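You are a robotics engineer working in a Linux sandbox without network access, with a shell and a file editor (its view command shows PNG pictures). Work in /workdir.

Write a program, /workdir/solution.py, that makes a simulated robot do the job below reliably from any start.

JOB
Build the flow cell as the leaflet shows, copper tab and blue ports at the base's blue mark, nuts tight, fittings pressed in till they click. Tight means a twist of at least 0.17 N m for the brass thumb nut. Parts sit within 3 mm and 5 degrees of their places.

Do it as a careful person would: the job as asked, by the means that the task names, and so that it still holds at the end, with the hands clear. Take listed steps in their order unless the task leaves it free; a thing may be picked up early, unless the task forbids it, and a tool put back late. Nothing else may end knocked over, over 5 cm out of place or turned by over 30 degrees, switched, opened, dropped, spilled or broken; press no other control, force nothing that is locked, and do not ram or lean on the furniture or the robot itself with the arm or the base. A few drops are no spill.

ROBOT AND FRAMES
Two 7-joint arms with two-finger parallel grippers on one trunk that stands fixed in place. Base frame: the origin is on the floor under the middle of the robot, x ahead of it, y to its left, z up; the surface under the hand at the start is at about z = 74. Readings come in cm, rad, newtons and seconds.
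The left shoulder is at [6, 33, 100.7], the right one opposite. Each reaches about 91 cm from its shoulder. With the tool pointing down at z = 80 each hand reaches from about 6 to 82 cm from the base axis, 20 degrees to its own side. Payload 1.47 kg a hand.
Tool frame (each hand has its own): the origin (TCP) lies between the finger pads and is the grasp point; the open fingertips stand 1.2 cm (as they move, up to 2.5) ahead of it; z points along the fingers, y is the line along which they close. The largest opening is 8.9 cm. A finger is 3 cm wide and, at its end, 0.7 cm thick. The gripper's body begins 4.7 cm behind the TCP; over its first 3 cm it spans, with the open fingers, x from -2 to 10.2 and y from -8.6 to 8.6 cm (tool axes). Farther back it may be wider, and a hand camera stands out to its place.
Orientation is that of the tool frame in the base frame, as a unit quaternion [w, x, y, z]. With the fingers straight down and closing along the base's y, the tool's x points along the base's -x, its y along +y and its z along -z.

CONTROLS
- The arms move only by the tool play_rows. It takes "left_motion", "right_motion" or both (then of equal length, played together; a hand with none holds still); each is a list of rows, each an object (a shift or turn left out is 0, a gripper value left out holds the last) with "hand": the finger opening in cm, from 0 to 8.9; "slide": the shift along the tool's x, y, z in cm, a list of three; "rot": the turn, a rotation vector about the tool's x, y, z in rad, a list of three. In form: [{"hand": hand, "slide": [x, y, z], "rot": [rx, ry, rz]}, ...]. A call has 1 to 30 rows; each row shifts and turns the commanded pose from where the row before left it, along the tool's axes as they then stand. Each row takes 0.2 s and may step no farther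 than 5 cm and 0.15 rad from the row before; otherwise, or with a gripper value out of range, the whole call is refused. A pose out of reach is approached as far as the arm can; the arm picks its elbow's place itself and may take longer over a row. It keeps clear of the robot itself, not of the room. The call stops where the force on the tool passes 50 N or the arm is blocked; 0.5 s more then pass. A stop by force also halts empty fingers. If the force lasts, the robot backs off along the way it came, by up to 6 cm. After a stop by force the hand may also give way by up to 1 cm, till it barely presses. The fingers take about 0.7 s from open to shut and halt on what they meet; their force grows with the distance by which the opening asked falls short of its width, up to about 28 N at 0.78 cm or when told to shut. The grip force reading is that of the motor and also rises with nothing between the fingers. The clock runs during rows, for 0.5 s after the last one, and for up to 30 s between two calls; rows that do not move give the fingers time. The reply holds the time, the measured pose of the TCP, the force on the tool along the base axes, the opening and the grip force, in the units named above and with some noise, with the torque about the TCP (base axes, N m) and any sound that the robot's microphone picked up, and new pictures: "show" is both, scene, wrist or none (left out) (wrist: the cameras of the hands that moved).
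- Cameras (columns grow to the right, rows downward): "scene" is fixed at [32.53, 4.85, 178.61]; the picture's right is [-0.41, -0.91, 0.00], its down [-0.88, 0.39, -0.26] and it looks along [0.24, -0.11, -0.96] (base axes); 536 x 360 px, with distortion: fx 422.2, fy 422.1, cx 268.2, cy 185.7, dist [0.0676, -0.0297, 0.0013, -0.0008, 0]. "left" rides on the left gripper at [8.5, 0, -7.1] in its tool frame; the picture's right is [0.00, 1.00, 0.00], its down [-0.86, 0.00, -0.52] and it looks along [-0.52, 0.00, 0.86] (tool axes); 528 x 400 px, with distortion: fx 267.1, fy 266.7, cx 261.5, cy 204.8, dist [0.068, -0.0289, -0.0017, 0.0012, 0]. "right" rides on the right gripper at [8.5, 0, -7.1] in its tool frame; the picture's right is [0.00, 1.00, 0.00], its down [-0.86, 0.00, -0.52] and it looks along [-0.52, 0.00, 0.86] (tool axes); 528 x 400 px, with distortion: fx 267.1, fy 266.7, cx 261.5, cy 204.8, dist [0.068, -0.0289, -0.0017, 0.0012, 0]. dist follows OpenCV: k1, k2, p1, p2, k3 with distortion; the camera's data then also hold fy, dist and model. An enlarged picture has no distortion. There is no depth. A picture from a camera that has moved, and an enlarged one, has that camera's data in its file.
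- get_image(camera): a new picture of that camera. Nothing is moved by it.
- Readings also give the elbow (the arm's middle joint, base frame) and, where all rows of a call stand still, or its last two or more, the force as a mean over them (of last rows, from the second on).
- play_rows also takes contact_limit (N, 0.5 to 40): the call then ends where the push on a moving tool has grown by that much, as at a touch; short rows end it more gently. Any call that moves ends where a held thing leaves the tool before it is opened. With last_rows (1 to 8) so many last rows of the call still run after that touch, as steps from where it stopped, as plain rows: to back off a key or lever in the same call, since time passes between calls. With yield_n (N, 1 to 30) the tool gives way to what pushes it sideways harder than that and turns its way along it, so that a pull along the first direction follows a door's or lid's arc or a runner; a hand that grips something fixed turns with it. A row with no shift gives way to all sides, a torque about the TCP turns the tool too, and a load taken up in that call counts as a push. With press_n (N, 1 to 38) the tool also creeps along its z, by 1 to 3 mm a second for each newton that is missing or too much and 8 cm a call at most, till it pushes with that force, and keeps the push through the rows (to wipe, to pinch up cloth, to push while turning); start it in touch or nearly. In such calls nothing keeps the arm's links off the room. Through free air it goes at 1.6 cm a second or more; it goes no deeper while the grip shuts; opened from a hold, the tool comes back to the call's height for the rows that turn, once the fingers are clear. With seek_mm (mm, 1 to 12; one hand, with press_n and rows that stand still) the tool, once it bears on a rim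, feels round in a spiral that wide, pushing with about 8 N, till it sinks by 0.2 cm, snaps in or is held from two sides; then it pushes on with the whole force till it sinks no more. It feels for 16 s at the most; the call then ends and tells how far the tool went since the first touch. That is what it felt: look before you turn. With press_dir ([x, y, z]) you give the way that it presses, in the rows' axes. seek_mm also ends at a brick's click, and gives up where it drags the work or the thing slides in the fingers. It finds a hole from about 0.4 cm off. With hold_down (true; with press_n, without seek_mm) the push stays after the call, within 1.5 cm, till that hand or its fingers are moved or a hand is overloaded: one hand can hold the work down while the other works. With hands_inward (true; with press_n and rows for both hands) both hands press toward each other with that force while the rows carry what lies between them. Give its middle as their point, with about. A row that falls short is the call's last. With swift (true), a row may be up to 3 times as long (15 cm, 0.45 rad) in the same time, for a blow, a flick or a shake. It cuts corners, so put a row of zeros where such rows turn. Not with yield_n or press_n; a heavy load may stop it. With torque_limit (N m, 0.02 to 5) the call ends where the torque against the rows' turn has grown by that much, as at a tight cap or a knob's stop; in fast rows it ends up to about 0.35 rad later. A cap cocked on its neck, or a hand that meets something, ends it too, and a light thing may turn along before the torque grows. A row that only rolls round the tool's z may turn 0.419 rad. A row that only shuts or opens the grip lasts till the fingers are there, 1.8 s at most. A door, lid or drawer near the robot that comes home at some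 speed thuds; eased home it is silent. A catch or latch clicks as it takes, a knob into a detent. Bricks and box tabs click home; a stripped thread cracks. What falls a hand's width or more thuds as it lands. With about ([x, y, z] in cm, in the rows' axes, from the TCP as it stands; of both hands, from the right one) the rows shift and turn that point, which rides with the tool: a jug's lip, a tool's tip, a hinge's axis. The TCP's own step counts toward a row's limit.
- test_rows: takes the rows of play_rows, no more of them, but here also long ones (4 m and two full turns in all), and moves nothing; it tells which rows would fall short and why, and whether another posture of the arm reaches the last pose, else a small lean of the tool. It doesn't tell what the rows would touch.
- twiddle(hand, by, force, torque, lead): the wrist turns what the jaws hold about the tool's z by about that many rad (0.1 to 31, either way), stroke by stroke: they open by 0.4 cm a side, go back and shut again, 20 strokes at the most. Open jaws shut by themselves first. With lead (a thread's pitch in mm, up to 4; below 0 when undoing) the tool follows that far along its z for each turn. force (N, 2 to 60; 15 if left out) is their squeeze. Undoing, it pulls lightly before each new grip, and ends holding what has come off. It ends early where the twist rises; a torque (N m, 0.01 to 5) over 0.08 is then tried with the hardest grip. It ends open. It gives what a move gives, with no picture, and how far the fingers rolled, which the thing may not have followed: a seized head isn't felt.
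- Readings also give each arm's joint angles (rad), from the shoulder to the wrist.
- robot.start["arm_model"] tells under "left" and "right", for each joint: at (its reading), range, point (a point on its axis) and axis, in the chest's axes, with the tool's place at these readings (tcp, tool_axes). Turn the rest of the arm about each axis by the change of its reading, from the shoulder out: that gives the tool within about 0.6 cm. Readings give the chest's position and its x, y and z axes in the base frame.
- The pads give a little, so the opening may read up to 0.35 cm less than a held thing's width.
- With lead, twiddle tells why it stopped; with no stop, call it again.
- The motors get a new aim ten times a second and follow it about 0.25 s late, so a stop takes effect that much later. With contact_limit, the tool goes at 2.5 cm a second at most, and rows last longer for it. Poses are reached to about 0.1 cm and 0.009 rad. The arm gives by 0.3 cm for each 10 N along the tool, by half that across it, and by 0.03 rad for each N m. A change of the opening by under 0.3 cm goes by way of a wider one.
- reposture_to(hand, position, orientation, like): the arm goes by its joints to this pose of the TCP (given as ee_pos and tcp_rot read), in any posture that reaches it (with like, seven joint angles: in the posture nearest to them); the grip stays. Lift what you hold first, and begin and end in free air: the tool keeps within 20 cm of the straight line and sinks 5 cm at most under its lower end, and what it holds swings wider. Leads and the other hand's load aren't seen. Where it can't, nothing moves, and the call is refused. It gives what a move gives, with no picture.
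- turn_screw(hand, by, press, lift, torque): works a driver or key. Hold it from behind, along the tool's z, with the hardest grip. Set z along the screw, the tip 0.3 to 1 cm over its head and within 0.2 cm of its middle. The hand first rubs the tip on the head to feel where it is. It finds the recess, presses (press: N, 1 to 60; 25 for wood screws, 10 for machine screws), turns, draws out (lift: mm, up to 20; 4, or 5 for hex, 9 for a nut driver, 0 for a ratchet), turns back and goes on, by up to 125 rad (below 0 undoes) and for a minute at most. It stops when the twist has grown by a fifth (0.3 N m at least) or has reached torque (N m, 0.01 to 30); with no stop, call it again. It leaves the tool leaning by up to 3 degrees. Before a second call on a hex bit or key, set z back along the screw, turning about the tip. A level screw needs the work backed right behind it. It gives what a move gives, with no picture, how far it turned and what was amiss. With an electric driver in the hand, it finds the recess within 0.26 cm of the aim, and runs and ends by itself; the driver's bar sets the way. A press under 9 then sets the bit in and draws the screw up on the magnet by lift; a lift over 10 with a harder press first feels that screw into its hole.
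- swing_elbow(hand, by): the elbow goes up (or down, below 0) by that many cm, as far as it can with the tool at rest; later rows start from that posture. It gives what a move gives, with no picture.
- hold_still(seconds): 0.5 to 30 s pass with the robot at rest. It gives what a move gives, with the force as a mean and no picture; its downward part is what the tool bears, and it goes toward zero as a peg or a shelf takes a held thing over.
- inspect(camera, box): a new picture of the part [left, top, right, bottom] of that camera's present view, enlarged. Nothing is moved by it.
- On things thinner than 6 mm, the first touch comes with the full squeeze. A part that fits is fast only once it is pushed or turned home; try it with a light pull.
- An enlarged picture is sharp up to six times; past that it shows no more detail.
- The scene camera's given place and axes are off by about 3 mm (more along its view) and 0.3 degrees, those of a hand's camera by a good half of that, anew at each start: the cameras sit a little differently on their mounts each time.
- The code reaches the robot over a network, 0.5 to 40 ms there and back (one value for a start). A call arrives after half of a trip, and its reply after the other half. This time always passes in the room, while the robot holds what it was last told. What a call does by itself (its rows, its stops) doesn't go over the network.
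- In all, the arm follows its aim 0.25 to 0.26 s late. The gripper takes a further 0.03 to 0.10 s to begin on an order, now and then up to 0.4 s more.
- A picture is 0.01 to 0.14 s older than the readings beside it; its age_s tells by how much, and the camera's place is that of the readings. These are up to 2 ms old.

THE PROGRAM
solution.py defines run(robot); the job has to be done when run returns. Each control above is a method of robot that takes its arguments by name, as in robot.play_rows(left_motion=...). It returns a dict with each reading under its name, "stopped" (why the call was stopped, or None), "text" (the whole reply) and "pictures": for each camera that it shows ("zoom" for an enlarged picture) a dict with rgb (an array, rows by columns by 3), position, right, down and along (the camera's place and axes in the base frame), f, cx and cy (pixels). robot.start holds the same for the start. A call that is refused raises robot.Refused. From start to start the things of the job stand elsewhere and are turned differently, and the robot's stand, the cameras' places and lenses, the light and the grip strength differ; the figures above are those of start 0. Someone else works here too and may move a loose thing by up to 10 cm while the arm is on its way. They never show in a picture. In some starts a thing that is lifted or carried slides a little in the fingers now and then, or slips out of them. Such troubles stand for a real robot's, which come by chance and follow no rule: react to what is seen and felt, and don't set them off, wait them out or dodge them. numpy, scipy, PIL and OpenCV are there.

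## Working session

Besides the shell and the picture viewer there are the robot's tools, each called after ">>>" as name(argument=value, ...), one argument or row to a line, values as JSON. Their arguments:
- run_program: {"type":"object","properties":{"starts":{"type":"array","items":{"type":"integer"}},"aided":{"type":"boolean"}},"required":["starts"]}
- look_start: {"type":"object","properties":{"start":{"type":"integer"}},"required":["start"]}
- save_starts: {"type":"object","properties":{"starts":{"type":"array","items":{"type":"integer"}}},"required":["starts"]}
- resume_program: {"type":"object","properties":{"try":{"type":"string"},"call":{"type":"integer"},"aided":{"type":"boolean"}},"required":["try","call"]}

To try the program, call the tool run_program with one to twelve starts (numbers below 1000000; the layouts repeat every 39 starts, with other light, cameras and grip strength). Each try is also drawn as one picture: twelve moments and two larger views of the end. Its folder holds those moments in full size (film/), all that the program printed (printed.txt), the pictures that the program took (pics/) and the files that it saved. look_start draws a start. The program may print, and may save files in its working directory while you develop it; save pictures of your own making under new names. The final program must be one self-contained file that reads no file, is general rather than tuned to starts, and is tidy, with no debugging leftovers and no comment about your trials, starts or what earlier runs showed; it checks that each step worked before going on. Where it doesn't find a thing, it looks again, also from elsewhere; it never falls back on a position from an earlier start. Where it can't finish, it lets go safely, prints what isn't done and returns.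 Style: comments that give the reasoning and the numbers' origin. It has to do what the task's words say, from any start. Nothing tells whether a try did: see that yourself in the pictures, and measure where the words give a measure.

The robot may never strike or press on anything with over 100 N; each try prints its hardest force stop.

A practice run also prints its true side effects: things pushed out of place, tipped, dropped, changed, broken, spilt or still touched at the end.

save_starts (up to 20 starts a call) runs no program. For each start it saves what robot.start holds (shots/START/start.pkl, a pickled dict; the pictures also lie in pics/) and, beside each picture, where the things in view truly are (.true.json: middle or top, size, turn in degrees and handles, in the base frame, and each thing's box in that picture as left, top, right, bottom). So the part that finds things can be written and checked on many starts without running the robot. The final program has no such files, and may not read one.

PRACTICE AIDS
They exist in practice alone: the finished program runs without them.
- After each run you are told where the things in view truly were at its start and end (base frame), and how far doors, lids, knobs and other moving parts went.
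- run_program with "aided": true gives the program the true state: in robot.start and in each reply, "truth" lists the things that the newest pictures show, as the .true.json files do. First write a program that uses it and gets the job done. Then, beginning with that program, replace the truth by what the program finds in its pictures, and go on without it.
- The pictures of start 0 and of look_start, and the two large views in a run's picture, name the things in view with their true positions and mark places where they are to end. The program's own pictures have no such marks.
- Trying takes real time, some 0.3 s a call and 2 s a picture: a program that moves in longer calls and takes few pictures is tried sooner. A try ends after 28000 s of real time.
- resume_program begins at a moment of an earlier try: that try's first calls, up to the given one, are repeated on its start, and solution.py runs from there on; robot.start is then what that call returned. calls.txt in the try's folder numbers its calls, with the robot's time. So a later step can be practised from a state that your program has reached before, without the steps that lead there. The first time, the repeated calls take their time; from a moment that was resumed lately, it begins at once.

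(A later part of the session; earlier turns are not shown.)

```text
    self.call('play_rows', **{self.name + '_motion': rows}, **options)
    ~~~~~~~~~^^^^^^^^^^^^^^^^^^^^^^^^^^^^^^^^^^^^^^^^^^^^^^^^^^^^^^^^^
  File "solution.py", line 944, in call
    self.read(getattr(self.robot, control)(**arguments))
              ~~~~~~~~~~~~~~~~~~~~~~~~~~~~^^^^^^^^^^^^^
  File "solution.py", line 1748, in f
    log('   ', name[:4], h[0], len(k.get(h + '_motion', [])), o or '', r[h + '_ee_pos'], 'w', r[h + '_width'], 'F', r[h + '_wrist_force'], 'q3 %.1f q7 %.1f' % tuple(np.array(r[h + '_joint angles'])[[2, 6]]), *extra)
    ~~~^^^^^^^^^^^^^^^^^^^^^^^^^^^^^^^^^^^^^^^^^^^^^^^^^^^^^^^^^^^^^^^^^^^^^^^^^^^^^^^^^^^^^^^^^^^^^^^^^^^^^^^^^^^^^^^^^^^^^^^^^^^^^^^^^^^^^^^^^^^^^^^^^^^^^^^^^^^^^^^^^^^^^^^^^^^^^^^^^^^^^^^^^^^^^^^^^^^^^^^^^^^^^^^^
  File "solution.py", line 1730, in log
    def log(*a): print(f'[{_N[0]} {_T[0]:.0f}s]', *a, file=_LOG)
                 ~~~~~^^^^^^^^^^^^^^^^^^^^^^^^^^^^^^^^^^^^^^^^^^
TypeError: print() got an unexpected keyword argument 'file'

During handling of the above exception, another exception occurred:

Traceback (most recent call last):
  File "solution.py", line 1799, in run
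    except Exception: print(traceback.format_exc()[-900:]); log(traceback.format_exc())
                      ~~~~~^^^^^^^^^^^^^^^^^^^^^^^^^^^^^^^
  File "solution.py", line 1768, in print
    _print(f'[{_N[0]}]', *a); log('PRINT', *a)
                              ~~~^^^^^^^^^^^^^
  File "solution.py", line 1730, in log
    def log(*a): print(f'[{_N[0]} {_T[0]:.0f}s]', *a, file=_LOG)
                 ~~~~~^^^^^^^^^^^^^^^^^^^^^^^^^^^^^^^^^^^^^^^^^^
TypeError: print() got an unexpected keyword argument 'file'

start 6: the program crashed; ended at 1 s after 1 calls; force stops 0; side effects: none; picture: runs/023_start6/film.png
truly, at the start (base frame, cm): cell base middle [68.0, -6.5, 78.2], turned -179.0 degrees; copper cathode middle [48.1, 18.9, 75.6], turned -174.0 degrees; black gasket middle [50.1, 11.1, 75.6], turned -174.0 degrees; white flow frame middle [71.7, 5.4, 75.9], turned 6.0 degrees; black gasket middle [61.4, 4.3, 75.6], turned 6.0 degrees; orange membrane middle [60.5, 12.2, 75.6], turned 6.0 degrees; black gasket middle [70.8, 13.3, 75.6], turned 6.0 degrees; white flow frame middle [51.0, 3.1, 75.9], turned -174.0 degrees; black gasket middle [59.6, 20.2, 75.6], turned 6.0 degrees; titanium anode middle [71.2, 21.4, 75.6], turned 6.0 degrees; carbon felt pad middle [57.0, -6.1, 74.5], turned -75.0 degrees; cell end plate middle [45.6, -28.6, 74.7], turned 26.0 degrees; brass thumb nut middle [55.5, -17.4, 74.8], turned 126.0 degrees; brass thumb nut middle [58.4, -24.5, 74.8], turned 71.0 degrees; brass thumb nut middle [57.5, -31.6, 74.8], turned 79.0 degrees; brass thumb nut middle [61.6, -38.0, 74.8], turned -57.0 degrees
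truly, at the end (base frame, cm): cell base middle [68.0, -6.5, 78.2], turned -179.0 degrees; copper cathode middle [48.1, 18.9, 75.6], turned -174.0 degrees; black gasket middle [50.1, 11.1, 75.6], turned -174.0 degrees; white flow frame middle [71.7, 5.4, 75.9], turned 6.0 degrees; black gasket middle [61.4, 4.3, 75.6], turned 6.0 degrees; orange membrane middle [60.5, 12.2, 75.6], turned 6.0 degrees; black gasket middle [70.8, 13.3, 75.6], turned 6.0 degrees; white flow frame middle [51.0, 3.1, 75.9], turned -174.0 degrees; black gasket middle [59.6, 20.2, 75.6], turned 6.0 degrees; titanium anode middle [71.2, 21.4, 75.6], turned 6.0 degrees; carbon felt pad middle [57.0, -6.1, 74.5], turned -75.0 degrees; cell end plate middle [45.6, -28.6, 74.7], turned 26.0 degrees; brass thumb nut middle [55.5, -17.4, 74.8], turned 126.0 degrees; brass thumb nut middle [58.4, -24.5, 74.8], turned 71.0 degrees; brass thumb nut middle [57.5, -31.6, 74.8], turned 79.0 degrees; brass thumb nut middle [61.6, -38.0, 74.8], turned -57.0 degrees
tion.py", line 1755, in new
    try: r = old(self, *a, **k)
             ~~~^^^^^^^^^^^^^^^
  File "solution.py", line 1312, in survey
    arm.slide(pose(*arm.T[:3, 3]) @ step(turn=(-15 * DEG, 0, 0)) @ tool(np.pi - 0.2 * (self.surveys - 1)))
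    ~~~~~~~~~^^^^^^^^^^^^^^^^^^^^^^^^^^^^^^^^^^^^^^^^^^^^^^^^^^^^^^^^^^^^^^^^^^^^^^^^^^^^^^^^^^^^^^^^^^^^^
  File "solution.py", line 962, in slide
    self.play(rows[first:first + 30], yield_n=give, **({'contact_limit': guard} if guard else {}))
    ~~~~~~~~~^^^^^^^^^^^^^^^^^^^^^^^^^^^^^^^^^^^^^^^^^^^^^^^^^^^^^^^^^^^^^^^^^^^^^^^^^^^^^^^^^^^^^
  File "solution.py", line 949, in play
    self.call('play_rows', **{self.name + '_motion': rows}, **options)
    ~~~~~~~~~^^^^^^^^^^^^^^^^^^^^^^^^^^^^^^^^^^^^^^^^^^^^^^^^^^^^^^^^^
  File "solution.py", line 944, in call
    self.read(getattr(self.robot, control)(**arguments))
              ~~~~~~~~~~~~~~~~~~~~~~~~~~~~^^^^^^^^^^^^^
  File "solution.py", line 1748, in f
    log('   ', name[:4], h[0], len(k.get(h + '_motion', [])), o or '', r[h + '_ee_pos'], 'w', r[h + '_width'], 'F', r[h + '_wrist_force'], 'q3 %.1f q7 %.1f' % tuple(np.array(r[h + '_joint angles'])[[2, 6]]), *extra)
    ~~~^^^^^^^^^^^^^^^^^^^^^^^^^^^^^^^^^^^^^^^^^^^^^^^^^^^^^^^^^^^^^^^^^^^^^^^^^^^^^^^^^^^^^^^^^^^^^^^^^^^^^^^^^^^^^^^^^^^^^^^^^^^^^^^^^^^^^^^^^^^^^^^^^^^^^^^^^^^^^^^^^^^^^^^^^^^^^^^^^^^^^^^^^^^^^^^^^^^^^^^^^^^^^^^^
  File "solution.py", line 1730, in log
    def log(*a): print(f'[{_N[0]} {_T[0]:.0f}s]', *a, file=_LOG)
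                 ~~~~~^^^^^^^^^^^^^^^^^^^^^^^^^^^^^^^^^^^^^^^^^^
TypeError: print() got an unexpected keyword argument 'file'

During handling of the above exception, another exception occurred:

Traceback (most recent call last):
  File "solution.py", line 1799, in run
    except Exception: print(traceback.format_exc()[-900:]); log(traceback.format_exc())
                      ~~~~~^^^^^^^^^^^^^^^^^^^^^^^^^^^^^^^
  File "solution.py", line 1768, in print
    _print(f'[{_N[0]}]', *a); log('PRINT', *a)
                              ~~~^^^^^^^^^^^^^
  File "solution.py", line 1730, in log
    def log(*a): print(f'[{_N[0]} {_T[0]:.0f}s]', *a, file=_LOG)
                 ~~~~~^^^^^^^^^^^^^^^^^^^^^^^^^^^^^^^^^^^^^^^^^^
TypeError: print() got an unexpected keyword argument 'file'

start 8: the program crashed; ended at 1 s after 1 calls; force stops 0; side effects: none; picture: runs/023_start8/film.png
truly, at the start (base frame, cm): cell base middle [67.8, -9.0, 78.2], turned -144.0 degrees; copper cathode middle [43.3, 23.2, 75.6], turned 175.0 degrees; black gasket middle [43.9, 15.2, 75.6], turned 175.0 degrees; white flow frame middle [64.0, 5.6, 75.9], turned -5.0 degrees; black gasket middle [53.6, 6.4, 75.6], turned -5.0 degrees; orange membrane middle [54.3, 14.4, 75.6], turned -5.0 degrees; black gasket middle [64.6, 13.5, 75.6], turned -5.0 degrees; white flow frame middle [43.3, 7.2, 75.9], turned 175.0 degrees; black gasket middle [54.9, 22.3, 75.6], turned -5.0 degrees; titanium anode middle [66.5, 21.4, 75.6], turned -5.0 degrees; carbon felt pad middle [51.1, -41.6, 74.5], turned 103.0 degrees; cell end plate middle [38.0, -16.7, 74.7], turned 88.0 degrees; brass thumb nut middle [52.1, -21.9, 74.8], turned 81.0 degrees; brass thumb nut middle [59.9, -30.9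, 74.8], turned 51.0 degrees; brass thumb nut middle [62.0, -37.5, 74.8], turned 82.0 degrees; brass thumb nut middle [47.8, -32.5, 74.8], turned 61.0 degrees
truly, at the end (base frame, cm): cell base middle [67.8, -9.0, 78.2], turned -144.0 degrees; copper cathode middle [43.3, 23.2, 75.6], turned 175.0 degrees; black gasket middle [43.9, 15.2, 75.6], turned 175.0 degrees; white flow frame middle [64.0, 5.6, 75.9], turned -5.0 degrees; black gasket middle [53.6, 6.4, 75.6], turned -5.0 degrees; orange membrane middle [54.3, 14.4, 75.6], turned -5.0 degrees; black gasket middle [64.6, 13.5, 75.6], turned -5.0 degrees; white flow frame middle [43.3, 7.2, 75.9], turned 175.0 degrees; black gasket middle [54.9, 22.3, 75.6], turned -5.0 degrees; titanium anode middle [66.5, 21.4, 75.6], turned -5.0 degrees; carbon felt pad middle [51.1, -41.6, 74.5], turned 103.0 degrees; cell end plate middle [38.0, -16.7, 74.7], turned 88.0 degrees; brass thumb nut middle [52.1, -21.9, 74.8], turned 81.0 degrees; brass thumb nut middle [59.9, -30.9, 74.8], turned 51.0 degrees; brass thumb nut middle [62.0, -37.5, 74.8], turned 82.0 degrees; brass thumb nut middle [47.8, -32.5, 74.8], turned 61.0 degrees
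tion.py", line 1755, in new
    try: r = old(self, *a, **k)
             ~~~^^^^^^^^^^^^^^^
  File "solution.py", line 1312, in survey
    arm.slide(pose(*arm.T[:3, 3]) @ step(turn=(-15 * DEG, 0, 0)) @ tool(np.pi - 0.2 * (self.surveys - 1)))
    ~~~~~~~~~^^^^^^^^^^^^^^^^^^^^^^^^^^^^^^^^^^^^^^^^^^^^^^^^^^^^^^^^^^^^^^^^^^^^^^^^^^^^^^^^^^^^^^^^^^^^^
  File "solution.py", line 962, in slide
    self.play(rows[first:first + 30], yield_n=give, **({'contact_limit': guard} if guard else {}))
    ~~~~~~~~~^^^^^^^^^^^^^^^^^^^^^^^^^^^^^^^^^^^^^^^^^^^^^^^^^^^^^^^^^^^^^^^^^^^^^^^^^^^^^^^^^^^^^
  File "solution.py", line 949, in play
    self.call('play_rows', **{self.name + '_motion': rows}, **options)
    ~~~~~~~~~^^^^^^^^^^^^^^^^^^^^^^^^^^^^^^^^^^^^^^^^^^^^^^^^^^^^^^^^^
  File "solution.py", line 944, in call
    self.read(getattr(self.robot, control)(**arguments))
              ~~~~~~~~~~~~~~~~~~~~~~~~~~~~^^^^^^^^^^^^^
  File "solution.py", line 1748, in f
    log('   ', name[:4], h[0], len(k.get(h + '_motion', [])), o or '', r[h + '_ee_pos'], 'w', r[h + '_width'], 'F', r[h + '_wrist_force'], 'q3 %.1f q7 %.1f' % tuple(np.array(r[h + '_joint angles'])[[2, 6]]), *extra)
    ~~~^^^^^^^^^^^^^^^^^^^^^^^^^^^^^^^^^^^^^^^^^^^^^^^^^^^^^^^^^^^^^^^^^^^^^^^^^^^^^^^^^^^^^^^^^^^^^^^^^^^^^^^^^^^^^^^^^^^^^^^^^^^^^^^^^^^^^^^^^^^^^^^^^^^^^^^^^^^^^^^^^^^^^^^^^^^^^^^^^^^^^^^^^^^^^^^^^^^^^^^^^^^^^^^^
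  File "solution.py", line 1730, in log
    def log(*a): print(f'[{_N[0]} {_T[0]:.0f}s]', *a, file=_LOG)
                 ~~~~~^^^^^^^^^^^^^^^^^^^^^^^^^^^^^^^^^^^^^^^^^^
TypeError: print() got an unexpected keyword argument 'file'

During handling of the above exception, another exception occurred:

Traceback (most recent call last):
  File "solution.py", line 1799, in run
    except Exception: print(traceback.format_exc()[-900:]); log(traceback.format_exc())
                      ~~~~~^^^^^^^^^^^^^^^^^^^^^^^^^^^^^^^
  File "solution.py", line 1768, in print
    _print(f'[{_N[0]}]', *a); log('PRINT', *a)
                              ~~~^^^^^^^^^^^^^
  File "solution.py", line 1730, in log
    def log(*a): print(f'[{_N[0]} {_T[0]:.0f}s]', *a, file=_LOG)
                 ~~~~~^^^^^^^^^^^^^^^^^^^^^^^^^^^^^^^^^^^^^^^^^^
TypeError: print() got an unexpected keyword argument 'file'

start 9: the program crashed; ended at 1 s after 1 calls; force stops 0; side effects: none; picture: runs/023_start9/film.png
truly, at the start (base frame, cm): cell base middle [55.9, -9.0, 78.2], turned 47.0 degrees; copper cathode middle [51.6, 22.6, 75.6], turned 178.0 degrees; black gasket middle [52.6, 14.6, 75.6], turned 178.0 degrees; white flow frame middle [73.1, 6.0, 75.9], turned -2.0 degrees; black gasket middle [62.7, 6.3, 75.6], turned -2.0 degrees; orange membrane middle [63.0, 14.3, 75.6], turned -2.0 degrees; black gasket middle [73.3, 14.0, 75.6], turned -2.0 degrees; white flow frame middle [52.3, 6.6, 75.9], turned 178.0 degrees; black gasket middle [63.2, 22.3, 75.6], turned -2.0 degrees; titanium anode middle [74.8, 22.0, 75.6], turned -2.0 degrees; carbon felt pad middle [72.3, -10.6, 74.5], turned 66.0 degrees; cell end plate middle [39.1, -12.3, 74.7], turned -125.0 degrees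; brass thumb nut middle [52.8, -20.6, 74.8], turned 106.0 degrees; brass thumb nut middle [58.5, -21.3, 74.8], turned -63.0 degrees; brass thumb nut middle [63.8, -24.9, 74.8], turned 52.0 degrees; brass thumb nut middle [51.2, -31.4, 74.8], turned 142.0 degrees
truly, at the end (base frame, cm): cell base middle [55.9, -9.0, 78.2], turned 47.0 degrees; copper cathode middle [51.6, 22.6, 75.6], turned 178.0 degrees; black gasket middle [52.6, 14.6, 75.6], turned 178.0 degrees; white flow frame middle [73.1, 6.0, 75.9], turned -2.0 degrees; black gasket middle [62.7, 6.3, 75.6], turned -2.0 degrees; orange membrane middle [63.0, 14.3, 75.6], turned -2.0 degrees; black gasket middle [73.3, 14.0, 75.6], turned -2.0 degrees; white flow frame middle [52.3, 6.6, 75.9], turned 178.0 degrees; black gasket middle [63.2, 22.3, 75.6], turned -2.0 degrees; titanium anode middle [74.8, 22.0, 75.6], turned -2.0 degrees; carbon felt pad middle [72.3, -10.6, 74.5], turned 66.0 degrees; cell end plate middle [39.1, -12.3, 74.7], turned -125.0 degrees; brass thumb nut middle [52.8, -20.6, 74.8], turned 106.0 degrees; brass thumb nut middle [58.5, -21.3, 74.8], turned -63.0 degrees; brass thumb nut middle [63.8, -24.9, 74.8], turned 52.0 degrees; brass thumb nut middle [51.2, -31.4, 74.8], turned 142.0 degrees
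tion.py", line 1755, in new
    try: r = old(self, *a, **k)
             ~~~^^^^^^^^^^^^^^^
  File "solution.py", line 1312, in survey
    arm.slide(pose(*arm.T[:3, 3]) @ step(turn=(-15 * DEG, 0, 0)) @ tool(np.pi - 0.2 * (self.surveys - 1)))
    ~~~~~~~~~^^^^^^^^^^^^^^^^^^^^^^^^^^^^^^^^^^^^^^^^^^^^^^^^^^^^^^^^^^^^^^^^^^^^^^^^^^^^^^^^^^^^^^^^^^^^^
  File "solution.py", line 962, in slide
    self.play(rows[first:first + 30], yield_n=give, **({'contact_limit': guard} if guard else {}))
    ~~~~~~~~~^^^^^^^^^^^^^^^^^^^^^^^^^^^^^^^^^^^^^^^^^^^^^^^^^^^^^^^^^^^^^^^^^^^^^^^^^^^^^^^^^^^^^
  File "solution.py", line 949, in play
    self.call('play_rows', **{self.name + '_motion': rows}, **options)
    ~~~~~~~~~^^^^^^^^^^^^^^^^^^^^^^^^^^^^^^^^^^^^^^^^^^^^^^^^^^^^^^^^^
  File "solution.py", line 944, in call
    self.read(getattr(self.robot, control)(**arguments))
              ~~~~~~~~~~~~~~~~~~~~~~~~~~~~^^^^^^^^^^^^^
  File "solution.py", line 1748, in f
    log('   ', name[:4], h[0], len(k.get(h + '_motion', [])), o or '', r[h + '_ee_pos'], 'w', r[h + '_width'], 'F', r[h + '_wrist_force'], 'q3 %.1f q7 %.1f' % tuple(np.array(r[h + '_joint angles'])[[2, 6]]), *extra)
    ~~~^^^^^^^^^^^^^^^^^^^^^^^^^^^^^^^^^^^^^^^^^^^^^^^^^^^^^^^^^^^^^^^^^^^^^^^^^^^^^^^^^^^^^^^^^^^^^^^^^^^^^^^^^^^^^^^^^^^^^^^^^^^^^^^^^^^^^^^^^^^^^^^^^^^^^^^^^^^^^^^^^^^^^^^^^^^^^^^^^^^^^^^^^^^^^^^^^^^^^^^^^^^^^^^^
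  File "solution.py", line 1730, in log
    def log(*a): print(f'[{_N[0]} {_T[0]:.0f}s]', *a, file=_LOG)
                 ~~~~~^^^^^^^^^^^^^^^^^^^^^^^^^^^^^^^^^^^^^^^^^^
TypeError: print() got an unexpected keyword argument 'file'

During handling of the above exception, another exception occurred:

Traceback (most recent call last):
  File "solution.py", line 1799, in run
    except Exception: print(traceback.format_exc()[-900:]); log(traceback.format_exc())
                      ~~~~~^^^^^^^^^^^^^^^^^^^^^^^^^^^^^^^
  File "solution.py", line 1768, in print
    _print(f'[{_N[0]}]', *a); log('PRINT', *a)
                              ~~~^^^^^^^^^^^^^
  File "solution.py", line 1730, in log
    def log(*a): print(f'[{_N[0]} {_T[0]:.0f}s]', *a, file=_LOG)
                 ~~~~~^^^^^^^^^^^^^^^^^^^^^^^^^^^^^^^^^^^^^^^^^^
TypeError: print() got an unexpected keyword argument 'file'

start 11: the program crashed; ended at 1 s after 1 calls; force stops 0; side effects: none; picture: runs/023_start11/film.png
truly, at the start (base frame, cm): cell base middle [67.4, -9.3, 78.2], turned 157.0 degrees; copper cathode middle [47.3, 21.3, 75.6], turned -176.0 degrees; black gasket middle [49.0, 13.4, 75.6], turned -176.0 degrees; white flow frame middle [70.2, 6.7, 75.9], turned 4.0 degrees; black gasket middle [59.9, 6.1, 75.6], turned 4.0 degrees; orange membrane middle [59.4, 14.0, 75.6], turned 4.0 degrees; black gasket middle [69.7, 14.7, 75.6], turned 4.0 degrees; white flow frame middle [49.5, 5.4, 75.9], turned -176.0 degrees; black gasket middle [58.8, 22.0, 75.6], turned 4.0 degrees; titanium anode middle [70.4, 22.8, 75.6], turned 4.0 degrees; carbon felt pad middle [50.2, -28.1, 74.5], turned -15.0 degrees; cell end plate middle [48.9, -8.7, 74.7], turned 105.0 degrees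; brass thumb nut middle [54.2, -22.6, 74.8], turned 19.0 degrees; brass thumb nut middle [62.1, -21.9, 74.8], turned 57.0 degrees; brass thumb nut middle [56.5, -29.2, 74.8], turned -106.0 degrees; brass thumb nut middle [56.2, -41.2, 74.8], turned 100.0 degrees
truly, at the end (base frame, cm): cell base middle [67.4, -9.3, 78.2], turned 157.0 degrees; copper cathode middle [47.3, 21.3, 75.6], turned -176.0 degrees; black gasket middle [49.0, 13.4, 75.6], turned -176.0 degrees; white flow frame middle [70.2, 6.7, 75.9], turned 4.0 degrees; black gasket middle [59.9, 6.1, 75.6], turned 4.0 degrees; orange membrane middle [59.4, 14.0, 75.6], turned 4.0 degrees; black gasket middle [69.7, 14.7, 75.6], turned 4.0 degrees; white flow frame middle [49.5, 5.4, 75.9], turned -176.0 degrees; black gasket middle [58.8, 22.0, 75.6], turned 4.0 degrees; titanium anode middle [70.4, 22.8, 75.6], turned 4.0 degrees; carbon felt pad middle [50.2, -28.1, 74.5], turned -15.0 degrees; cell end plate middle [48.9, -8.7, 74.7], turned 105.0 degrees; brass thumb nut middle [54.2, -22.6, 74.8], turned 19.0 degrees; brass thumb nut middle [62.1, -21.9, 74.8], turned 57.0 degrees; brass thumb nut middle [56.5, -29.2, 74.8], turned -106.0 degrees; brass thumb nut middle [56.2, -41.2, 74.8], turned 100.0 degrees
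tion.py", line 1755, in new
    try: r = old(self, *a, **k)
             ~~~^^^^^^^^^^^^^^^
  File "solution.py", line 1312, in survey
    arm.slide(pose(*arm.T[:3, 3]) @ step(turn=(-15 * DEG, 0, 0)) @ tool(np.pi - 0.2 * (self.surveys - 1)))
    ~~~~~~~~~^^^^^^^^^^^^^^^^^^^^^^^^^^^^^^^^^^^^^^^^^^^^^^^^^^^^^^^^^^^^^^^^^^^^^^^^^^^^^^^^^^^^^^^^^^^^^
  File "solution.py", line 962, in slide
    self.play(rows[first:first + 30], yield_n=give, **({'contact_limit': guard} if guard else {}))
    ~~~~~~~~~^^^^^^^^^^^^^^^^^^^^^^^^^^^^^^^^^^^^^^^^^^^^^^^^^^^^^^^^^^^^^^^^^^^^^^^^^^^^^^^^^^^^^
  File "solution.py", line 949, in play
    self.call('play_rows', **{self.name + '_motion': rows}, **options)
    ~~~~~~~~~^^^^^^^^^^^^^^^^^^^^^^^^^^^^^^^^^^^^^^^^^^^^^^^^^^^^^^^^^
  File "solution.py", line 944, in call
    self.read(getattr(self.robot, control)(**arguments))
              ~~~~~~~~~~~~~~~~~~~~~~~~~~~~^^^^^^^^^^^^^
  File "solution.py", line 1748, in f
    log('   ', name[:4], h[0], len(k.get(h + '_motion', [])), o or '', r[h + '_ee_pos'], 'w', r[h + '_width'], 'F', r[h + '_wrist_force'], 'q3 %.1f q7 %.1f' % tuple(np.array(r[h + '_joint angles'])[[2, 6]]), *extra)
    ~~~^^^^^^^^^^^^^^^^^^^^^^^^^^^^^^^^^^^^^^^^^^^^^^^^^^^^^^^^^^^^^^^^^^^^^^^^^^^^^^^^^^^^^^^^^^^^^^^^^^^^^^^^^^^^^^^^^^^^^^^^^^^^^^^^^^^^^^^^^^^^^^^^^^^^^^^^^^^^^^^^^^^^^^^^^^^^^^^^^^^^^^^^^^^^^^^^^^^^^^^^^^^^^^^^
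  File "solution.py", line 1730, in log
    def log(*a): print(f'[{_N[0]} {_T[0]:.0f}s]', *a, file=_LOG)
                 ~~~~~^^^^^^^^^^^^^^^^^^^^^^^^^^^^^^^^^^^^^^^^^^
TypeError: print() got an unexpected keyword argument 'file'

During handling of the above exception, another exception occurred:

Traceback (most recent call last):
  File "solution.py", line 1799, in run
    except Exception: print(traceback.format_exc()[-900:]); log(traceback.format_exc())
                      ~~~~~^^^^^^^^^^^^^^^^^^^^^^^^^^^^^^^
  File "solution.py", line 1768, in print
    _print(f'[{_N[0]}]', *a); log('PRINT', *a)
                              ~~~^^^^^^^^^^^^^
  File "solution.py", line 1730, in log
    def log(*a): print(f'[{_N[0]} {_T[0]:.0f}s]', *a, file=_LOG)
                 ~~~~~^^^^^^^^^^^^^^^^^^^^^^^^^^^^^^^^^^^^^^^^^^
TypeError: print() got an unexpected keyword argument 'file'

start 12: the program crashed; ended at 1 s after 1 calls; force stops 0; side effects: none; picture: runs/023_start12/film.png
truly, at the start (base frame, cm): cell base middle [62.0, -20.8, 78.2], turned -91.0 degrees; copper cathode middle [45.5, 8.0, 75.6], turned -167.0 degrees; black gasket middle [48.4, 0.5, 75.6], turned -167.0 degrees; white flow frame middle [70.5, -2.8, 75.9], turned 13.0 degrees; black gasket middle [60.3, -5.1, 75.6], turned 13.0 degrees; orange membrane middle [58.6, 2.7, 75.6], turned 13.0 degrees; black gasket middle [68.7, 5.0, 75.6], turned 13.0 degrees; white flow frame middle [50.2, -7.3, 75.9], turned -167.0 degrees; black gasket middle [56.8, 10.5, 75.6], turned 13.0 degrees; titanium anode middle [68.1, 13.1, 75.6], turned 13.0 degrees; carbon felt pad middle [52.7, -42.8, 74.5], turned 46.0 degrees; cell end plate middle [44.9, -23.6, 74.7], turned -68.0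 degrees; brass thumb nut middle [68.7, -30.4, 74.8], turned 4.0 degrees; brass thumb nut middle [62.8, -32.5, 74.8], turned 79.0 degrees; brass thumb nut middle [66.9, -37.3, 74.8], turned 98.0 degrees; brass thumb nut middle [82.3, -44.1, 74.8], turned 67.0 degrees
truly, at the end (base frame, cm): cell base middle [62.0, -20.8, 78.2], turned -91.0 degrees; copper cathode middle [45.5, 8.0, 75.6], turned -167.0 degrees; black gasket middle [48.4, 0.5, 75.6], turned -167.0 degrees; white flow frame middle [70.5, -2.8, 75.9], turned 13.0 degrees; black gasket middle [60.3, -5.1, 75.6], turned 13.0 degrees; orange membrane middle [58.6, 2.7, 75.6], turned 13.0 degrees; black gasket middle [68.7, 5.0, 75.6], turned 13.0 degrees; white flow frame middle [50.2, -7.3, 75.9], turned -167.0 degrees; black gasket middle [56.8, 10.5, 75.6], turned 13.0 degrees; titanium anode middle [68.1, 13.1, 75.6], turned 13.0 degrees; carbon felt pad middle [52.7, -42.8, 74.5], turned 46.0 degrees; cell end plate middle [44.9, -23.6, 74.7], turned -68.0 degrees; brass thumb nut middle [68.7, -30.4, 74.8], turned 4.0 degrees; brass thumb nut middle [62.8, -32.5, 74.8], turned 79.0 degrees; brass thumb nut middle [66.9, -37.3, 74.8], turned 98.0 degrees; brass thumb nut middle [82.3, -44.1, 74.8], turned 67.0 degrees
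tion.py", line 1755, in new
    try: r = old(self, *a, **k)
             ~~~^^^^^^^^^^^^^^^
  File "solution.py", line 1312, in survey
    arm.slide(pose(*arm.T[:3, 3]) @ step(turn=(-15 * DEG, 0, 0)) @ tool(np.pi - 0.2 * (self.surveys - 1)))
    ~~~~~~~~~^^^^^^^^^^^^^^^^^^^^^^^^^^^^^^^^^^^^^^^^^^^^^^^^^^^^^^^^^^^^^^^^^^^^^^^^^^^^^^^^^^^^^^^^^^^^^
  File "solution.py", line 962, in slide
    self.play(rows[first:first + 30], yield_n=give, **({'contact_limit': guard} if guard else {}))
    ~~~~~~~~~^^^^^^^^^^^^^^^^^^^^^^^^^^^^^^^^^^^^^^^^^^^^^^^^^^^^^^^^^^^^^^^^^^^^^^^^^^^^^^^^^^^^^
  File "solution.py", line 949, in play
    self.call('play_rows', **{self.name + '_motion': rows}, **options)
    ~~~~~~~~~^^^^^^^^^^^^^^^^^^^^^^^^^^^^^^^^^^^^^^^^^^^^^^^^^^^^^^^^^
  File "solution.py", line 944, in call
    self.read(getattr(self.robot, control)(**arguments))
              ~~~~~~~~~~~~~~~~~~~~~~~~~~~~^^^^^^^^^^^^^
  File "solution.py", line 1748, in f
    log('   ', name[:4], h[0], len(k.get(h + '_motion', [])), o or '', r[h + '_ee_pos'], 'w', r[h + '_width'], 'F', r[h + '_wrist_force'], 'q3 %.1f q7 %.1f' % tuple(np.array(r[h + '_joint angles'])[[2, 6]]), *extra)
    ~~~^^^^^^^^^^^^^^^^^^^^^^^^^^^^^^^^^^^^^^^^^^^^^^^^^^^^^^^^^^^^^^^^^^^^^^^^^^^^^^^^^^^^^^^^^^^^^^^^^^^^^^^^^^^^^^^^^^^^^^^^^^^^^^^^^^^^^^^^^^^^^^^^^^^^^^^^^^^^^^^^^^^^^^^^^^^^^^^^^^^^^^^^^^^^^^^^^^^^^^^^^^^^^^^^
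  File "solution.py", line 1730, in log
    def log(*a): print(f'[{_N[0]} {_T[0]:.0f}s]', *a, file=_LOG)
                 ~~~~~^^^^^^^^^^^^^^^^^^^^^^^^^^^^^^^^^^^^^^^^^^
TypeError: print() got an unexpected keyword argument 'file'

During handling of the above exception, another exception occurred:

Traceback (most recent call last):
  File "solution.py", line 1799, in run
    except Exception: print(traceback.format_exc()[-900:]); log(traceback.format_exc())
                      ~~~~~^^^^^^^^^^^^^^^^^^^^^^^^^^^^^^^
  File "solution.py", line 1768, in print
    _print(f'[{_N[0]}]', *a); log('PRINT', *a)
                              ~~~^^^^^^^^^^^^^
  File "solution.py", line 1730, in log
    def log(*a): print(f'[{_N[0]} {_T[0]:.0f}s]', *a, file=_LOG)
                 ~~~~~^^^^^^^^^^^^^^^^^^^^^^^^^^^^^^^^^^^^^^^^^^
TypeError: print() got an unexpected keyword argument 'file'

start 15: the program crashed; ended at 1 s after 1 calls; force stops 0; side effects: none; picture: runs/023_start15/film.png
truly, at the start (base frame, cm): cell base middle [60.6, -13.4, 78.2], turned -93.0 degrees; copper cathode middle [53.3, 22.5, 75.6], turned 173.0 degrees; black gasket middle [53.5, 14.4, 75.6], turned 173.0 degrees; white flow frame middle [73.1, 3.8, 75.9], turned -7.0 degrees; black gasket middle [62.8, 5.1, 75.6], turned -7.0 degrees; orange membrane middle [63.8, 13.1, 75.6], turned -7.0 degrees; black gasket middle [74.1, 11.7, 75.6], turned -7.0 degrees; white flow frame middle [52.5, 6.5, 75.9], turned 173.0 degrees; black gasket middle [64.8, 21.0, 75.6], turned -7.0 degrees; titanium anode middle [76.3, 19.5, 75.6], turned -7.0 degrees; carbon felt pad middle [53.9, -43.0, 74.5], turned -96.0 degrees; cell end plate middle [40.3, -22.8, 74.7], turned -130.0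 degrees; brass thumb nut middle [58.3, -3.5, 74.8], turned -141.0 degrees; brass thumb nut middle [58.4, -26.5, 74.8], turned 64.0 degrees; brass thumb nut middle [70.3, -31.6, 74.8], turned -159.0 degrees; brass thumb nut middle [62.8, -35.5, 74.8], turned 96.0 degrees
truly, at the end (base frame, cm): cell base middle [60.6, -13.4, 78.2], turned -93.0 degrees; copper cathode middle [53.3, 22.5, 75.6], turned 173.0 degrees; black gasket middle [53.5, 14.4, 75.6], turned 173.0 degrees; white flow frame middle [73.1, 3.8, 75.9], turned -7.0 degrees; black gasket middle [62.8, 5.1, 75.6], turned -7.0 degrees; orange membrane middle [63.8, 13.1, 75.6], turned -7.0 degrees; black gasket middle [74.1, 11.7, 75.6], turned -7.0 degrees; white flow frame middle [52.5, 6.5, 75.9], turned 173.0 degrees; black gasket middle [64.8, 21.0, 75.6], turned -7.0 degrees; titanium anode middle [76.3, 19.5, 75.6], turned -7.0 degrees; carbon felt pad middle [53.9, -43.0, 74.5], turned -96.0 degrees; cell end plate middle [40.3, -22.8, 74.7], turned -130.0 degrees; brass thumb nut middle [58.3, -3.5, 74.8], turned -141.0 degrees; brass thumb nut middle [58.4, -26.5, 74.8], turned 64.0 degrees; brass thumb nut middle [70.3, -31.6, 74.8], turned -159.0 degrees; brass thumb nut middle [62.8, -35.5, 74.8], turned 96.0 degrees
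tion.py", line 1755, in new
    try: r = old(self, *a, **k)
             ~~~^^^^^^^^^^^^^^^
  File "solution.py", line 1312, in survey
    arm.slide(pose(*arm.T[:3, 3]) @ step(turn=(-15 * DEG, 0, 0)) @ tool(np.pi - 0.2 * (self.surveys - 1)))
    ~~~~~~~~~^^^^^^^^^^^^^^^^^^^^^^^^^^^^^^^^^^^^^^^^^^^^^^^^^^^^^^^^^^^^^^^^^^^^^^^^^^^^^^^^^^^^^^^^^^^^^
  File "solution.py", line 962, in slide
    self.play(rows[first:first + 30], yield_n=give, **({'contact_limit': guard} if guard else {}))
    ~~~~~~~~~^^^^^^^^^^^^^^^^^^^^^^^^^^^^^^^^^^^^^^^^^^^^^^^^^^^^^^^^^^^^^^^^^^^^^^^^^^^^^^^^^^^^^
  File "solution.py", line 949, in play
    self.call('play_rows', **{self.name + '_motion': rows}, **options)
    ~~~~~~~~~^^^^^^^^^^^^^^^^^^^^^^^^^^^^^^^^^^^^^^^^^^^^^^^^^^^^^^^^^
  File "solution.py", line 944, in call
    self.read(getattr(self.robot, control)(**arguments))
              ~~~~~~~~~~~~~~~~~~~~~~~~~~~~^^^^^^^^^^^^^
  File "solution.py", line 1748, in f
    log('   ', name[:4], h[0], len(k.get(h + '_motion', [])), o or '', r[h + '_ee_pos'], 'w', r[h + '_width'], 'F', r[h + '_wrist_force'], 'q3 %.1f q7 %.1f' % tuple(np.array(r[h + '_joint angles'])[[2, 6]]), *extra)
    ~~~^^^^^^^^^^^^^^^^^^^^^^^^^^^^^^^^^^^^^^^^^^^^^^^^^^^^^^^^^^^^^^^^^^^^^^^^^^^^^^^^^^^^^^^^^^^^^^^^^^^^^^^^^^^^^^^^^^^^^^^^^^^^^^^^^^^^^^^^^^^^^^^^^^^^^^^^^^^^^^^^^^^^^^^^^^^^^^^^^^^^^^^^^^^^^^^^^^^^^^^^^^^^^^^^
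  File "solution.py", line 1730, in log
    def log(*a): print(f'[{_N[0]} {_T[0]:.0f}s]', *a, file=_LOG)
                 ~~~~~^^^^^^^^^^^^^^^^^^^^^^^^^^^^^^^^^^^^^^^^^^
TypeError: print() got an unexpected keyword argument 'file'

During handling of the above exception, another exception occurred:

Traceback (most recent call last):
  File "solution.py", line 1799, in run
    except Exception: print(traceback.format_exc()[-900:]); log(traceback.format_exc())
                      ~~~~~^^^^^^^^^^^^^^^^^^^^^^^^^^^^^^^
  File "solution.py", line 1768, in print
    _print(f'[{_N[0]}]', *a); log('PRINT', *a)
                              ~~~^^^^^^^^^^^^^
  File "solution.py", line 1730, in log
    def log(*a): print(f'[{_N[0]} {_T[0]:.0f}s]', *a, file=_LOG)
                 ~~~~~^^^^^^^^^^^^^^^^^^^^^^^^^^^^^^^^^^^^^^^^^^
TypeError: print() got an unexpected keyword argument 'file'

start 16: the program crashed; ended at 1 s after 1 calls; force stops 0; side effects: none; picture: runs/023_start16/film.png
truly, at the start (base frame, cm): cell base middle [63.8, -20.6, 78.2], turned 144.0 degrees; copper cathode middle [50.1, 9.7, 75.6], turned -180.0 degrees; black gasket middle [51.3, 1.7, 75.6], turned -180.0 degrees; white flow frame middle [72.1, -6.2, 75.9], turned 0.0 degrees; black gasket middle [61.7, -6.3, 75.6], turned 0.0 degrees; orange membrane middle [61.7, 1.7, 75.6], turned 0.0 degrees; black gasket middle [72.1, 1.8, 75.6], turned 0.0 degrees; white flow frame middle [51.3, -6.3, 75.9], turned -180.0 degrees; black gasket middle [61.7, 9.7, 75.6], turned 0.0 degrees; titanium anode middle [73.3, 9.8, 75.6], turned 0.0 degrees; carbon felt pad middle [54.5, -34.8, 74.5], turned -52.0 degrees; cell end plate middle [40.8, -26.7, 74.7], turned 61.0 degrees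; brass thumb nut middle [60.2, -34.9, 74.8], turned 130.0 degrees; brass thumb nut middle [57.0, -43.7, 74.8], turned 88.0 degrees; brass thumb nut middle [40.6, -40.8, 74.8], turned 29.0 degrees; brass thumb nut middle [74.5, -50.6, 74.8], turned 147.0 degrees
truly, at the end (base frame, cm): cell base middle [63.8, -20.6, 78.2], turned 144.0 degrees; copper cathode middle [50.1, 9.7, 75.6], turned -180.0 degrees; black gasket middle [51.3, 1.7, 75.6], turned -180.0 degrees; white flow frame middle [72.1, -6.2, 75.9], turned 0.0 degrees; black gasket middle [61.7, -6.3, 75.6], turned 0.0 degrees; orange membrane middle [61.7, 1.7, 75.6], turned 0.0 degrees; black gasket middle [72.1, 1.8, 75.6], turned 0.0 degrees; white flow frame middle [51.3, -6.3, 75.9], turned -180.0 degrees; black gasket middle [61.7, 9.7, 75.6], turned 0.0 degrees; titanium anode middle [73.3, 9.8, 75.6], turned 0.0 degrees; carbon felt pad middle [54.5, -34.8, 74.5], turned -52.0 degrees; cell end plate middle [40.8, -26.7, 74.7], turned 61.0 degrees; brass thumb nut middle [60.2, -34.9, 74.8], turned 130.0 degrees; brass thumb nut middle [57.0, -43.7, 74.8], turned 88.0 degrees; brass thumb nut middle [40.6, -40.8, 74.8], turned 29.0 degrees; brass thumb nut middle [74.5, -50.6, 74.8], turned 147.0 degrees
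tion.py", line 1755, in new
    try: r = old(self, *a, **k)
             ~~~^^^^^^^^^^^^^^^
  File "solution.py", line 1312, in survey
    arm.slide(pose(*arm.T[:3, 3]) @ step(turn=(-15 * DEG, 0, 0)) @ tool(np.pi - 0.2 * (self.surveys - 1)))
    ~~~~~~~~~^^^^^^^^^^^^^^^^^^^^^^^^^^^^^^^^^^^^^^^^^^^^^^^^^^^^^^^^^^^^^^^^^^^^^^^^^^^^^^^^^^^^^^^^^^^^^
  File "solution.py", line 962, in slide
    self.play(rows[first:first + 30], yield_n=give, **({'contact_limit': guard} if guard else {}))
    ~~~~~~~~~^^^^^^^^^^^^^^^^^^^^^^^^^^^^^^^^^^^^^^^^^^^^^^^^^^^^^^^^^^^^^^^^^^^^^^^^^^^^^^^^^^^^^
  File "solution.py", line 949, in play
    self.call('play_rows', **{self.name + '_motion': rows}, **options)
    ~~~~~~~~~^^^^^^^^^^^^^^^^^^^^^^^^^^^^^^^^^^^^^^^^^^^^^^^^^^^^^^^^^
  File "solution.py", line 944, in call
    self.read(getattr(self.robot, control)(**arguments))
              ~~~~~~~~~~~~~~~~~~~~~~~~~~~~^^^^^^^^^^^^^
  File "solution.py", line 1748, in f
    log('   ', name[:4], h[0], len(k.get(h + '_motion', [])), o or '', r[h + '_ee_pos'], 'w', r[h + '_width'], 'F', r[h + '_wrist_force'], 'q3 %.1f q7 %.1f' % tuple(np.array(r[h + '_joint angles'])[[2, 6]]), *extra)
    ~~~^^^^^^^^^^^^^^^^^^^^^^^^^^^^^^^^^^^^^^^^^^^^^^^^^^^^^^^^^^^^^^^^^^^^^^^^^^^^^^^^^^^^^^^^^^^^^^^^^^^^^^^^^^^^^^^^^^^^^^^^^^^^^^^^^^^^^^^^^^^^^^^^^^^^^^^^^^^^^^^^^^^^^^^^^^^^^^^^^^^^^^^^^^^^^^^^^^^^^^^^^^^^^^^^
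  File "solution.py", line 1730, in log
    def log(*a): print(f'[{_N[0]} {_T[0]:.0f}s]', *a, file=_LOG)
                 ~~~~~^^^^^^^^^^^^^^^^^^^^^^^^^^^^^^^^^^^^^^^^^^
TypeError: print() got an unexpected keyword argument 'file'

During handling of the above exception, another exception occurred:

Traceback (most recent call last):
  File "solution.py", line 1799, in run
    except Exception: print(traceback.format_exc()[-900:]); log(traceback.format_exc())
                      ~~~~~^^^^^^^^^^^^^^^^^^^^^^^^^^^^^^^
  File "solution.py", line 1768, in print
    _print(f'[{_N[0]}]', *a); log('PRINT', *a)
                              ~~~^^^^^^^^^^^^^
  File "solution.py", line 1730, in log
    def log(*a): print(f'[{_N[0]} {_T[0]:.0f}s]', *a, file=_LOG)
                 ~~~~~^^^^^^^^^^^^^^^^^^^^^^^^^^^^^^^^^^^^^^^^^^
TypeError: print() got an unexpected keyword argument 'file'

start 18: the program crashed; ended at 1 s after 1 calls; force stops 0; side effects: none; picture: runs/023_start18/film.png
truly, at the start (base frame, cm): cell base middle [53.8, -11.3, 78.2], turned 4.0 degrees; copper cathode middle [54.9, 17.9, 75.6], turned 177.0 degrees; black gasket middle [55.7, 9.8, 75.6], turned 177.0 degrees; white flow frame middle [76.1, 0.8, 75.9], turned -3.0 degrees; black gasket middle [65.7, 1.3, 75.6], turned -3.0 degrees; orange membrane middle [66.1, 9.3, 75.6], turned -3.0 degrees; black gasket middle [76.5, 8.8, 75.6], turned -3.0 degrees; white flow frame middle [55.3, 1.8, 75.9], turned 177.0 degrees; black gasket middle [66.5, 17.3, 75.6], turned -3.0 degrees; titanium anode middle [78.1, 16.7, 75.6], turned -3.0 degrees; carbon felt pad middle [52.5, -41.3, 74.5], turned 9.0 degrees; cell end plate middle [45.3, -27.1, 74.7], turned 150.0 degrees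; brass thumb nut middle [76.9, -12.8, 74.8], turned -58.0 degrees; brass thumb nut middle [62.8, -25.2, 74.8], turned 15.0 degrees; brass thumb nut middle [67.4, -40.6, 74.8], turned 71.0 degrees; brass thumb nut middle [75.9, -50.2, 74.8], turned 64.0 degrees
truly, at the end (base frame, cm): cell base middle [53.8, -11.3, 78.2], turned 4.0 degrees; copper cathode middle [54.9, 17.9, 75.6], turned 177.0 degrees; black gasket middle [55.7, 9.8, 75.6], turned 177.0 degrees; white flow frame middle [76.1, 0.8, 75.9], turned -3.0 degrees; black gasket middle [65.7, 1.3, 75.6], turned -3.0 degrees; orange membrane middle [66.1, 9.3, 75.6], turned -3.0 degrees; black gasket middle [76.5, 8.8, 75.6], turned -3.0 degrees; white flow frame middle [55.3, 1.8, 75.9], turned 177.0 degrees; black gasket middle [66.5, 17.3, 75.6], turned -3.0 degrees; titanium anode middle [78.1, 16.7, 75.6], turned -3.0 degrees; carbon felt pad middle [52.5, -41.3, 74.5], turned 9.0 degrees; cell end plate middle [45.3, -27.1, 74.7], turned 150.0 degrees; brass thumb nut middle [76.9, -12.8, 74.8], turned -58.0 degrees; brass thumb nut middle [62.8, -25.2, 74.8], turned 15.0 degrees; brass thumb nut middle [67.4, -40.6, 74.8], turned 71.0 degrees; brass thumb nut middle [75.9, -50.2, 74.8], turned 64.0 degrees
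tion.py", line 1755, in new
    try: r = old(self, *a, **k)
             ~~~^^^^^^^^^^^^^^^
  File "solution.py", line 1312, in survey
    arm.slide(pose(*arm.T[:3, 3]) @ step(turn=(-15 * DEG, 0, 0)) @ tool(np.pi - 0.2 * (self.surveys - 1)))
    ~~~~~~~~~^^^^^^^^^^^^^^^^^^^^^^^^^^^^^^^^^^^^^^^^^^^^^^^^^^^^^^^^^^^^^^^^^^^^^^^^^^^^^^^^^^^^^^^^^^^^^
  File "solution.py", line 962, in slide
    self.play(rows[first:first + 30], yield_n=give, **({'contact_limit': guard} if guard else {}))
    ~~~~~~~~~^^^^^^^^^^^^^^^^^^^^^^^^^^^^^^^^^^^^^^^^^^^^^^^^^^^^^^^^^^^^^^^^^^^^^^^^^^^^^^^^^^^^^
  File "solution.py", line 949, in play
    self.call('play_rows', **{self.name + '_motion': rows}, **options)
    ~~~~~~~~~^^^^^^^^^^^^^^^^^^^^^^^^^^^^^^^^^^^^^^^^^^^^^^^^^^^^^^^^^
  File "solution.py", line 944, in call
    self.read(getattr(self.robot, control)(**arguments))
              ~~~~~~~~~~~~~~~~~~~~~~~~~~~~^^^^^^^^^^^^^
  File "solution.py", line 1748, in f
    log('   ', name[:4], h[0], len(k.get(h + '_motion', [])), o or '', r[h + '_ee_pos'], 'w', r[h + '_width'], 'F', r[h + '_wrist_force'], 'q3 %.1f q7 %.1f' % tuple(np.array(r[h + '_joint angles'])[[2, 6]]), *extra)
    ~~~^^^^^^^^^^^^^^^^^^^^^^^^^^^^^^^^^^^^^^^^^^^^^^^^^^^^^^^^^^^^^^^^^^^^^^^^^^^^^^^^^^^^^^^^^^^^^^^^^^^^^^^^^^^^^^^^^^^^^^^^^^^^^^^^^^^^^^^^^^^^^^^^^^^^^^^^^^^^^^^^^^^^^^^^^^^^^^^^^^^^^^^^^^^^^^^^^^^^^^^^^^^^^^^^
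  File "solution.py", line 1730, in log
    def log(*a): print(f'[{_N[0]} {_T[0]:.0f}s]', *a, file=_LOG)
                 ~~~~~^^^^^^^^^^^^^^^^^^^^^^^^^^^^^^^^^^^^^^^^^^
TypeError: print() got an unexpected keyword argument 'file'

During handling of the above exception, another exception occurred:

Traceback (most recent call last):
  File "solution.py", line 1799, in run
    except Exception: print(traceback.format_exc()[-900:]); log(traceback.format_exc())
                      ~~~~~^^^^^^^^^^^^^^^^^^^^^^^^^^^^^^^
  File "solution.py", line 1768, in print
    _print(f'[{_N[0]}]', *a); log('PRINT', *a)
                              ~~~^^^^^^^^^^^^^
  File "solution.py", line 1730, in log
    def log(*a): print(f'[{_N[0]} {_T[0]:.0f}s]', *a, file=_LOG)
                 ~~~~~^^^^^^^^^^^^^^^^^^^^^^^^^^^^^^^^^^^^^^^^^^
TypeError: print() got an unexpected keyword argument 'file'

start 19: the program crashed; ended at 2 s after 1 calls; force stops 0; side effects: none; picture: runs/023_start19/film.png
truly, at the start (base frame, cm): cell base middle [57.3, -14.9, 78.2], turned -9.0 degrees; copper cathode middle [43.4, 22.3, 75.6], turned 173.0 degrees; black gasket middle [43.7, 14.2, 75.6], turned 173.0 degrees; white flow frame middle [63.4, 3.8, 75.9], turned -7.0 degrees; black gasket middle [53.1, 5.0, 75.6], turned -7.0 degrees; orange membrane middle [54.0, 13.0, 75.6], turned -7.0 degrees; black gasket middle [64.4, 11.7, 75.6], turned -7.0 degrees; white flow frame middle [42.8, 6.2, 75.9], turned 173.0 degrees; black gasket middle [55.0, 20.9, 75.6], turned -7.0 degrees; titanium anode middle [66.5, 19.6, 75.6], turned -7.0 degrees; carbon felt pad middle [38.9, -30.3, 74.5], turned 80.0 degrees; cell end plate middle [39.5, -14.3, 74.7], turned -105.0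 degrees; brass thumb nut middle [64.5, -5.2, 74.8], turned -171.0 degrees; brass thumb nut middle [62.0, -29.2, 74.8], turned -30.0 degrees; brass thumb nut middle [45.2, -27.1, 74.8], turned 55.0 degrees; brass thumb nut middle [52.6, -34.2, 74.8], turned 124.0 degrees
truly, at the end (base frame, cm): cell base middle [57.3, -14.9, 78.2], turned -9.0 degrees; copper cathode middle [43.4, 22.3, 75.6], turned 173.0 degrees; black gasket middle [43.7, 14.2, 75.6], turned 173.0 degrees; white flow frame middle [63.4, 3.8, 75.9], turned -7.0 degrees; black gasket middle [53.1, 5.0, 75.6], turned -7.0 degrees; orange membrane middle [54.0, 13.0, 75.6], turned -7.0 degrees; black gasket middle [64.4, 11.7, 75.6], turned -7.0 degrees; white flow frame middle [42.8, 6.2, 75.9], turned 173.0 degrees; black gasket middle [55.0, 20.9, 75.6], turned -7.0 degrees; titanium anode middle [66.5, 19.6, 75.6], turned -7.0 degrees; carbon felt pad middle [38.9, -30.3, 74.5], turned 80.0 degrees; cell end plate middle [39.5, -14.3, 74.7], turned -105.0 degrees; brass thumb nut middle [64.5, -5.2, 74.8], turned -171.0 degrees; brass thumb nut middle [62.0, -29.2, 74.8], turned -30.0 degrees; brass thumb nut middle [45.2, -27.1, 74.8], turned 55.0 degrees; brass thumb nut middle [52.6, -34.2, 74.8], turned 124.0 degrees
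tion.py", line 1755, in new
    try: r = old(self, *a, **k)
             ~~~^^^^^^^^^^^^^^^
  File "solution.py", line 1312, in survey
    arm.slide(pose(*arm.T[:3, 3]) @ step(turn=(-15 * DEG, 0, 0)) @ tool(np.pi - 0.2 * (self.surveys - 1)))
    ~~~~~~~~~^^^^^^^^^^^^^^^^^^^^^^^^^^^^^^^^^^^^^^^^^^^^^^^^^^^^^^^^^^^^^^^^^^^^^^^^^^^^^^^^^^^^^^^^^^^^^
  File "solution.py", line 962, in slide
    self.play(rows[first:first + 30], yield_n=give, **({'contact_limit': guard} if guard else {}))
    ~~~~~~~~~^^^^^^^^^^^^^^^^^^^^^^^^^^^^^^^^^^^^^^^^^^^^^^^^^^^^^^^^^^^^^^^^^^^^^^^^^^^^^^^^^^^^^
  File "solution.py", line 949, in play
    self.call('play_rows', **{self.name + '_motion': rows}, **options)
    ~~~~~~~~~^^^^^^^^^^^^^^^^^^^^^^^^^^^^^^^^^^^^^^^^^^^^^^^^^^^^^^^^^
  File "solution.py", line 944, in call
    self.read(getattr(self.robot, control)(**arguments))
              ~~~~~~~~~~~~~~~~~~~~~~~~~~~~^^^^^^^^^^^^^
  File "solution.py", line 1748, in f
    log('   ', name[:4], h[0], len(k.get(h + '_motion', [])), o or '', r[h + '_ee_pos'], 'w', r[h + '_width'], 'F', r[h + '_wrist_force'], 'q3 %.1f q7 %.1f' % tuple(np.array(r[h + '_joint angles'])[[2, 6]]), *extra)
    ~~~^^^^^^^^^^^^^^^^^^^^^^^^^^^^^^^^^^^^^^^^^^^^^^^^^^^^^^^^^^^^^^^^^^^^^^^^^^^^^^^^^^^^^^^^^^^^^^^^^^^^^^^^^^^^^^^^^^^^^^^^^^^^^^^^^^^^^^^^^^^^^^^^^^^^^^^^^^^^^^^^^^^^^^^^^^^^^^^^^^^^^^^^^^^^^^^^^^^^^^^^^^^^^^^^
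  File "solution.py", line 1730, in log
    def log(*a): print(f'[{_N[0]} {_T[0]:.0f}s]', *a, file=_LOG)
                 ~~~~~^^^^^^^^^^^^^^^^^^^^^^^^^^^^^^^^^^^^^^^^^^
TypeError: print() got an unexpected keyword argument 'file'

During handling of the above exception, another exception occurred:

Traceback (most recent call last):
  File "solution.py", line 1799, in run
    except Exception: print(traceback.format_exc()[-900:]); log(traceback.format_exc())
                      ~~~~~^^^^^^^^^^^^^^^^^^^^^^^^^^^^^^^
  File "solution.py", line 1768, in print
    _print(f'[{_N[0]}]', *a); log('PRINT', *a)
                              ~~~^^^^^^^^^^^^^
  File "solution.py", line 1730, in log
    def log(*a): print(f'[{_N[0]} {_T[0]:.0f}s]', *a, file=_LOG)
                 ~~~~~^^^^^^^^^^^^^^^^^^^^^^^^^^^^^^^^^^^^^^^^^^
TypeError: print() got an unexpected keyword argument 'file'
```

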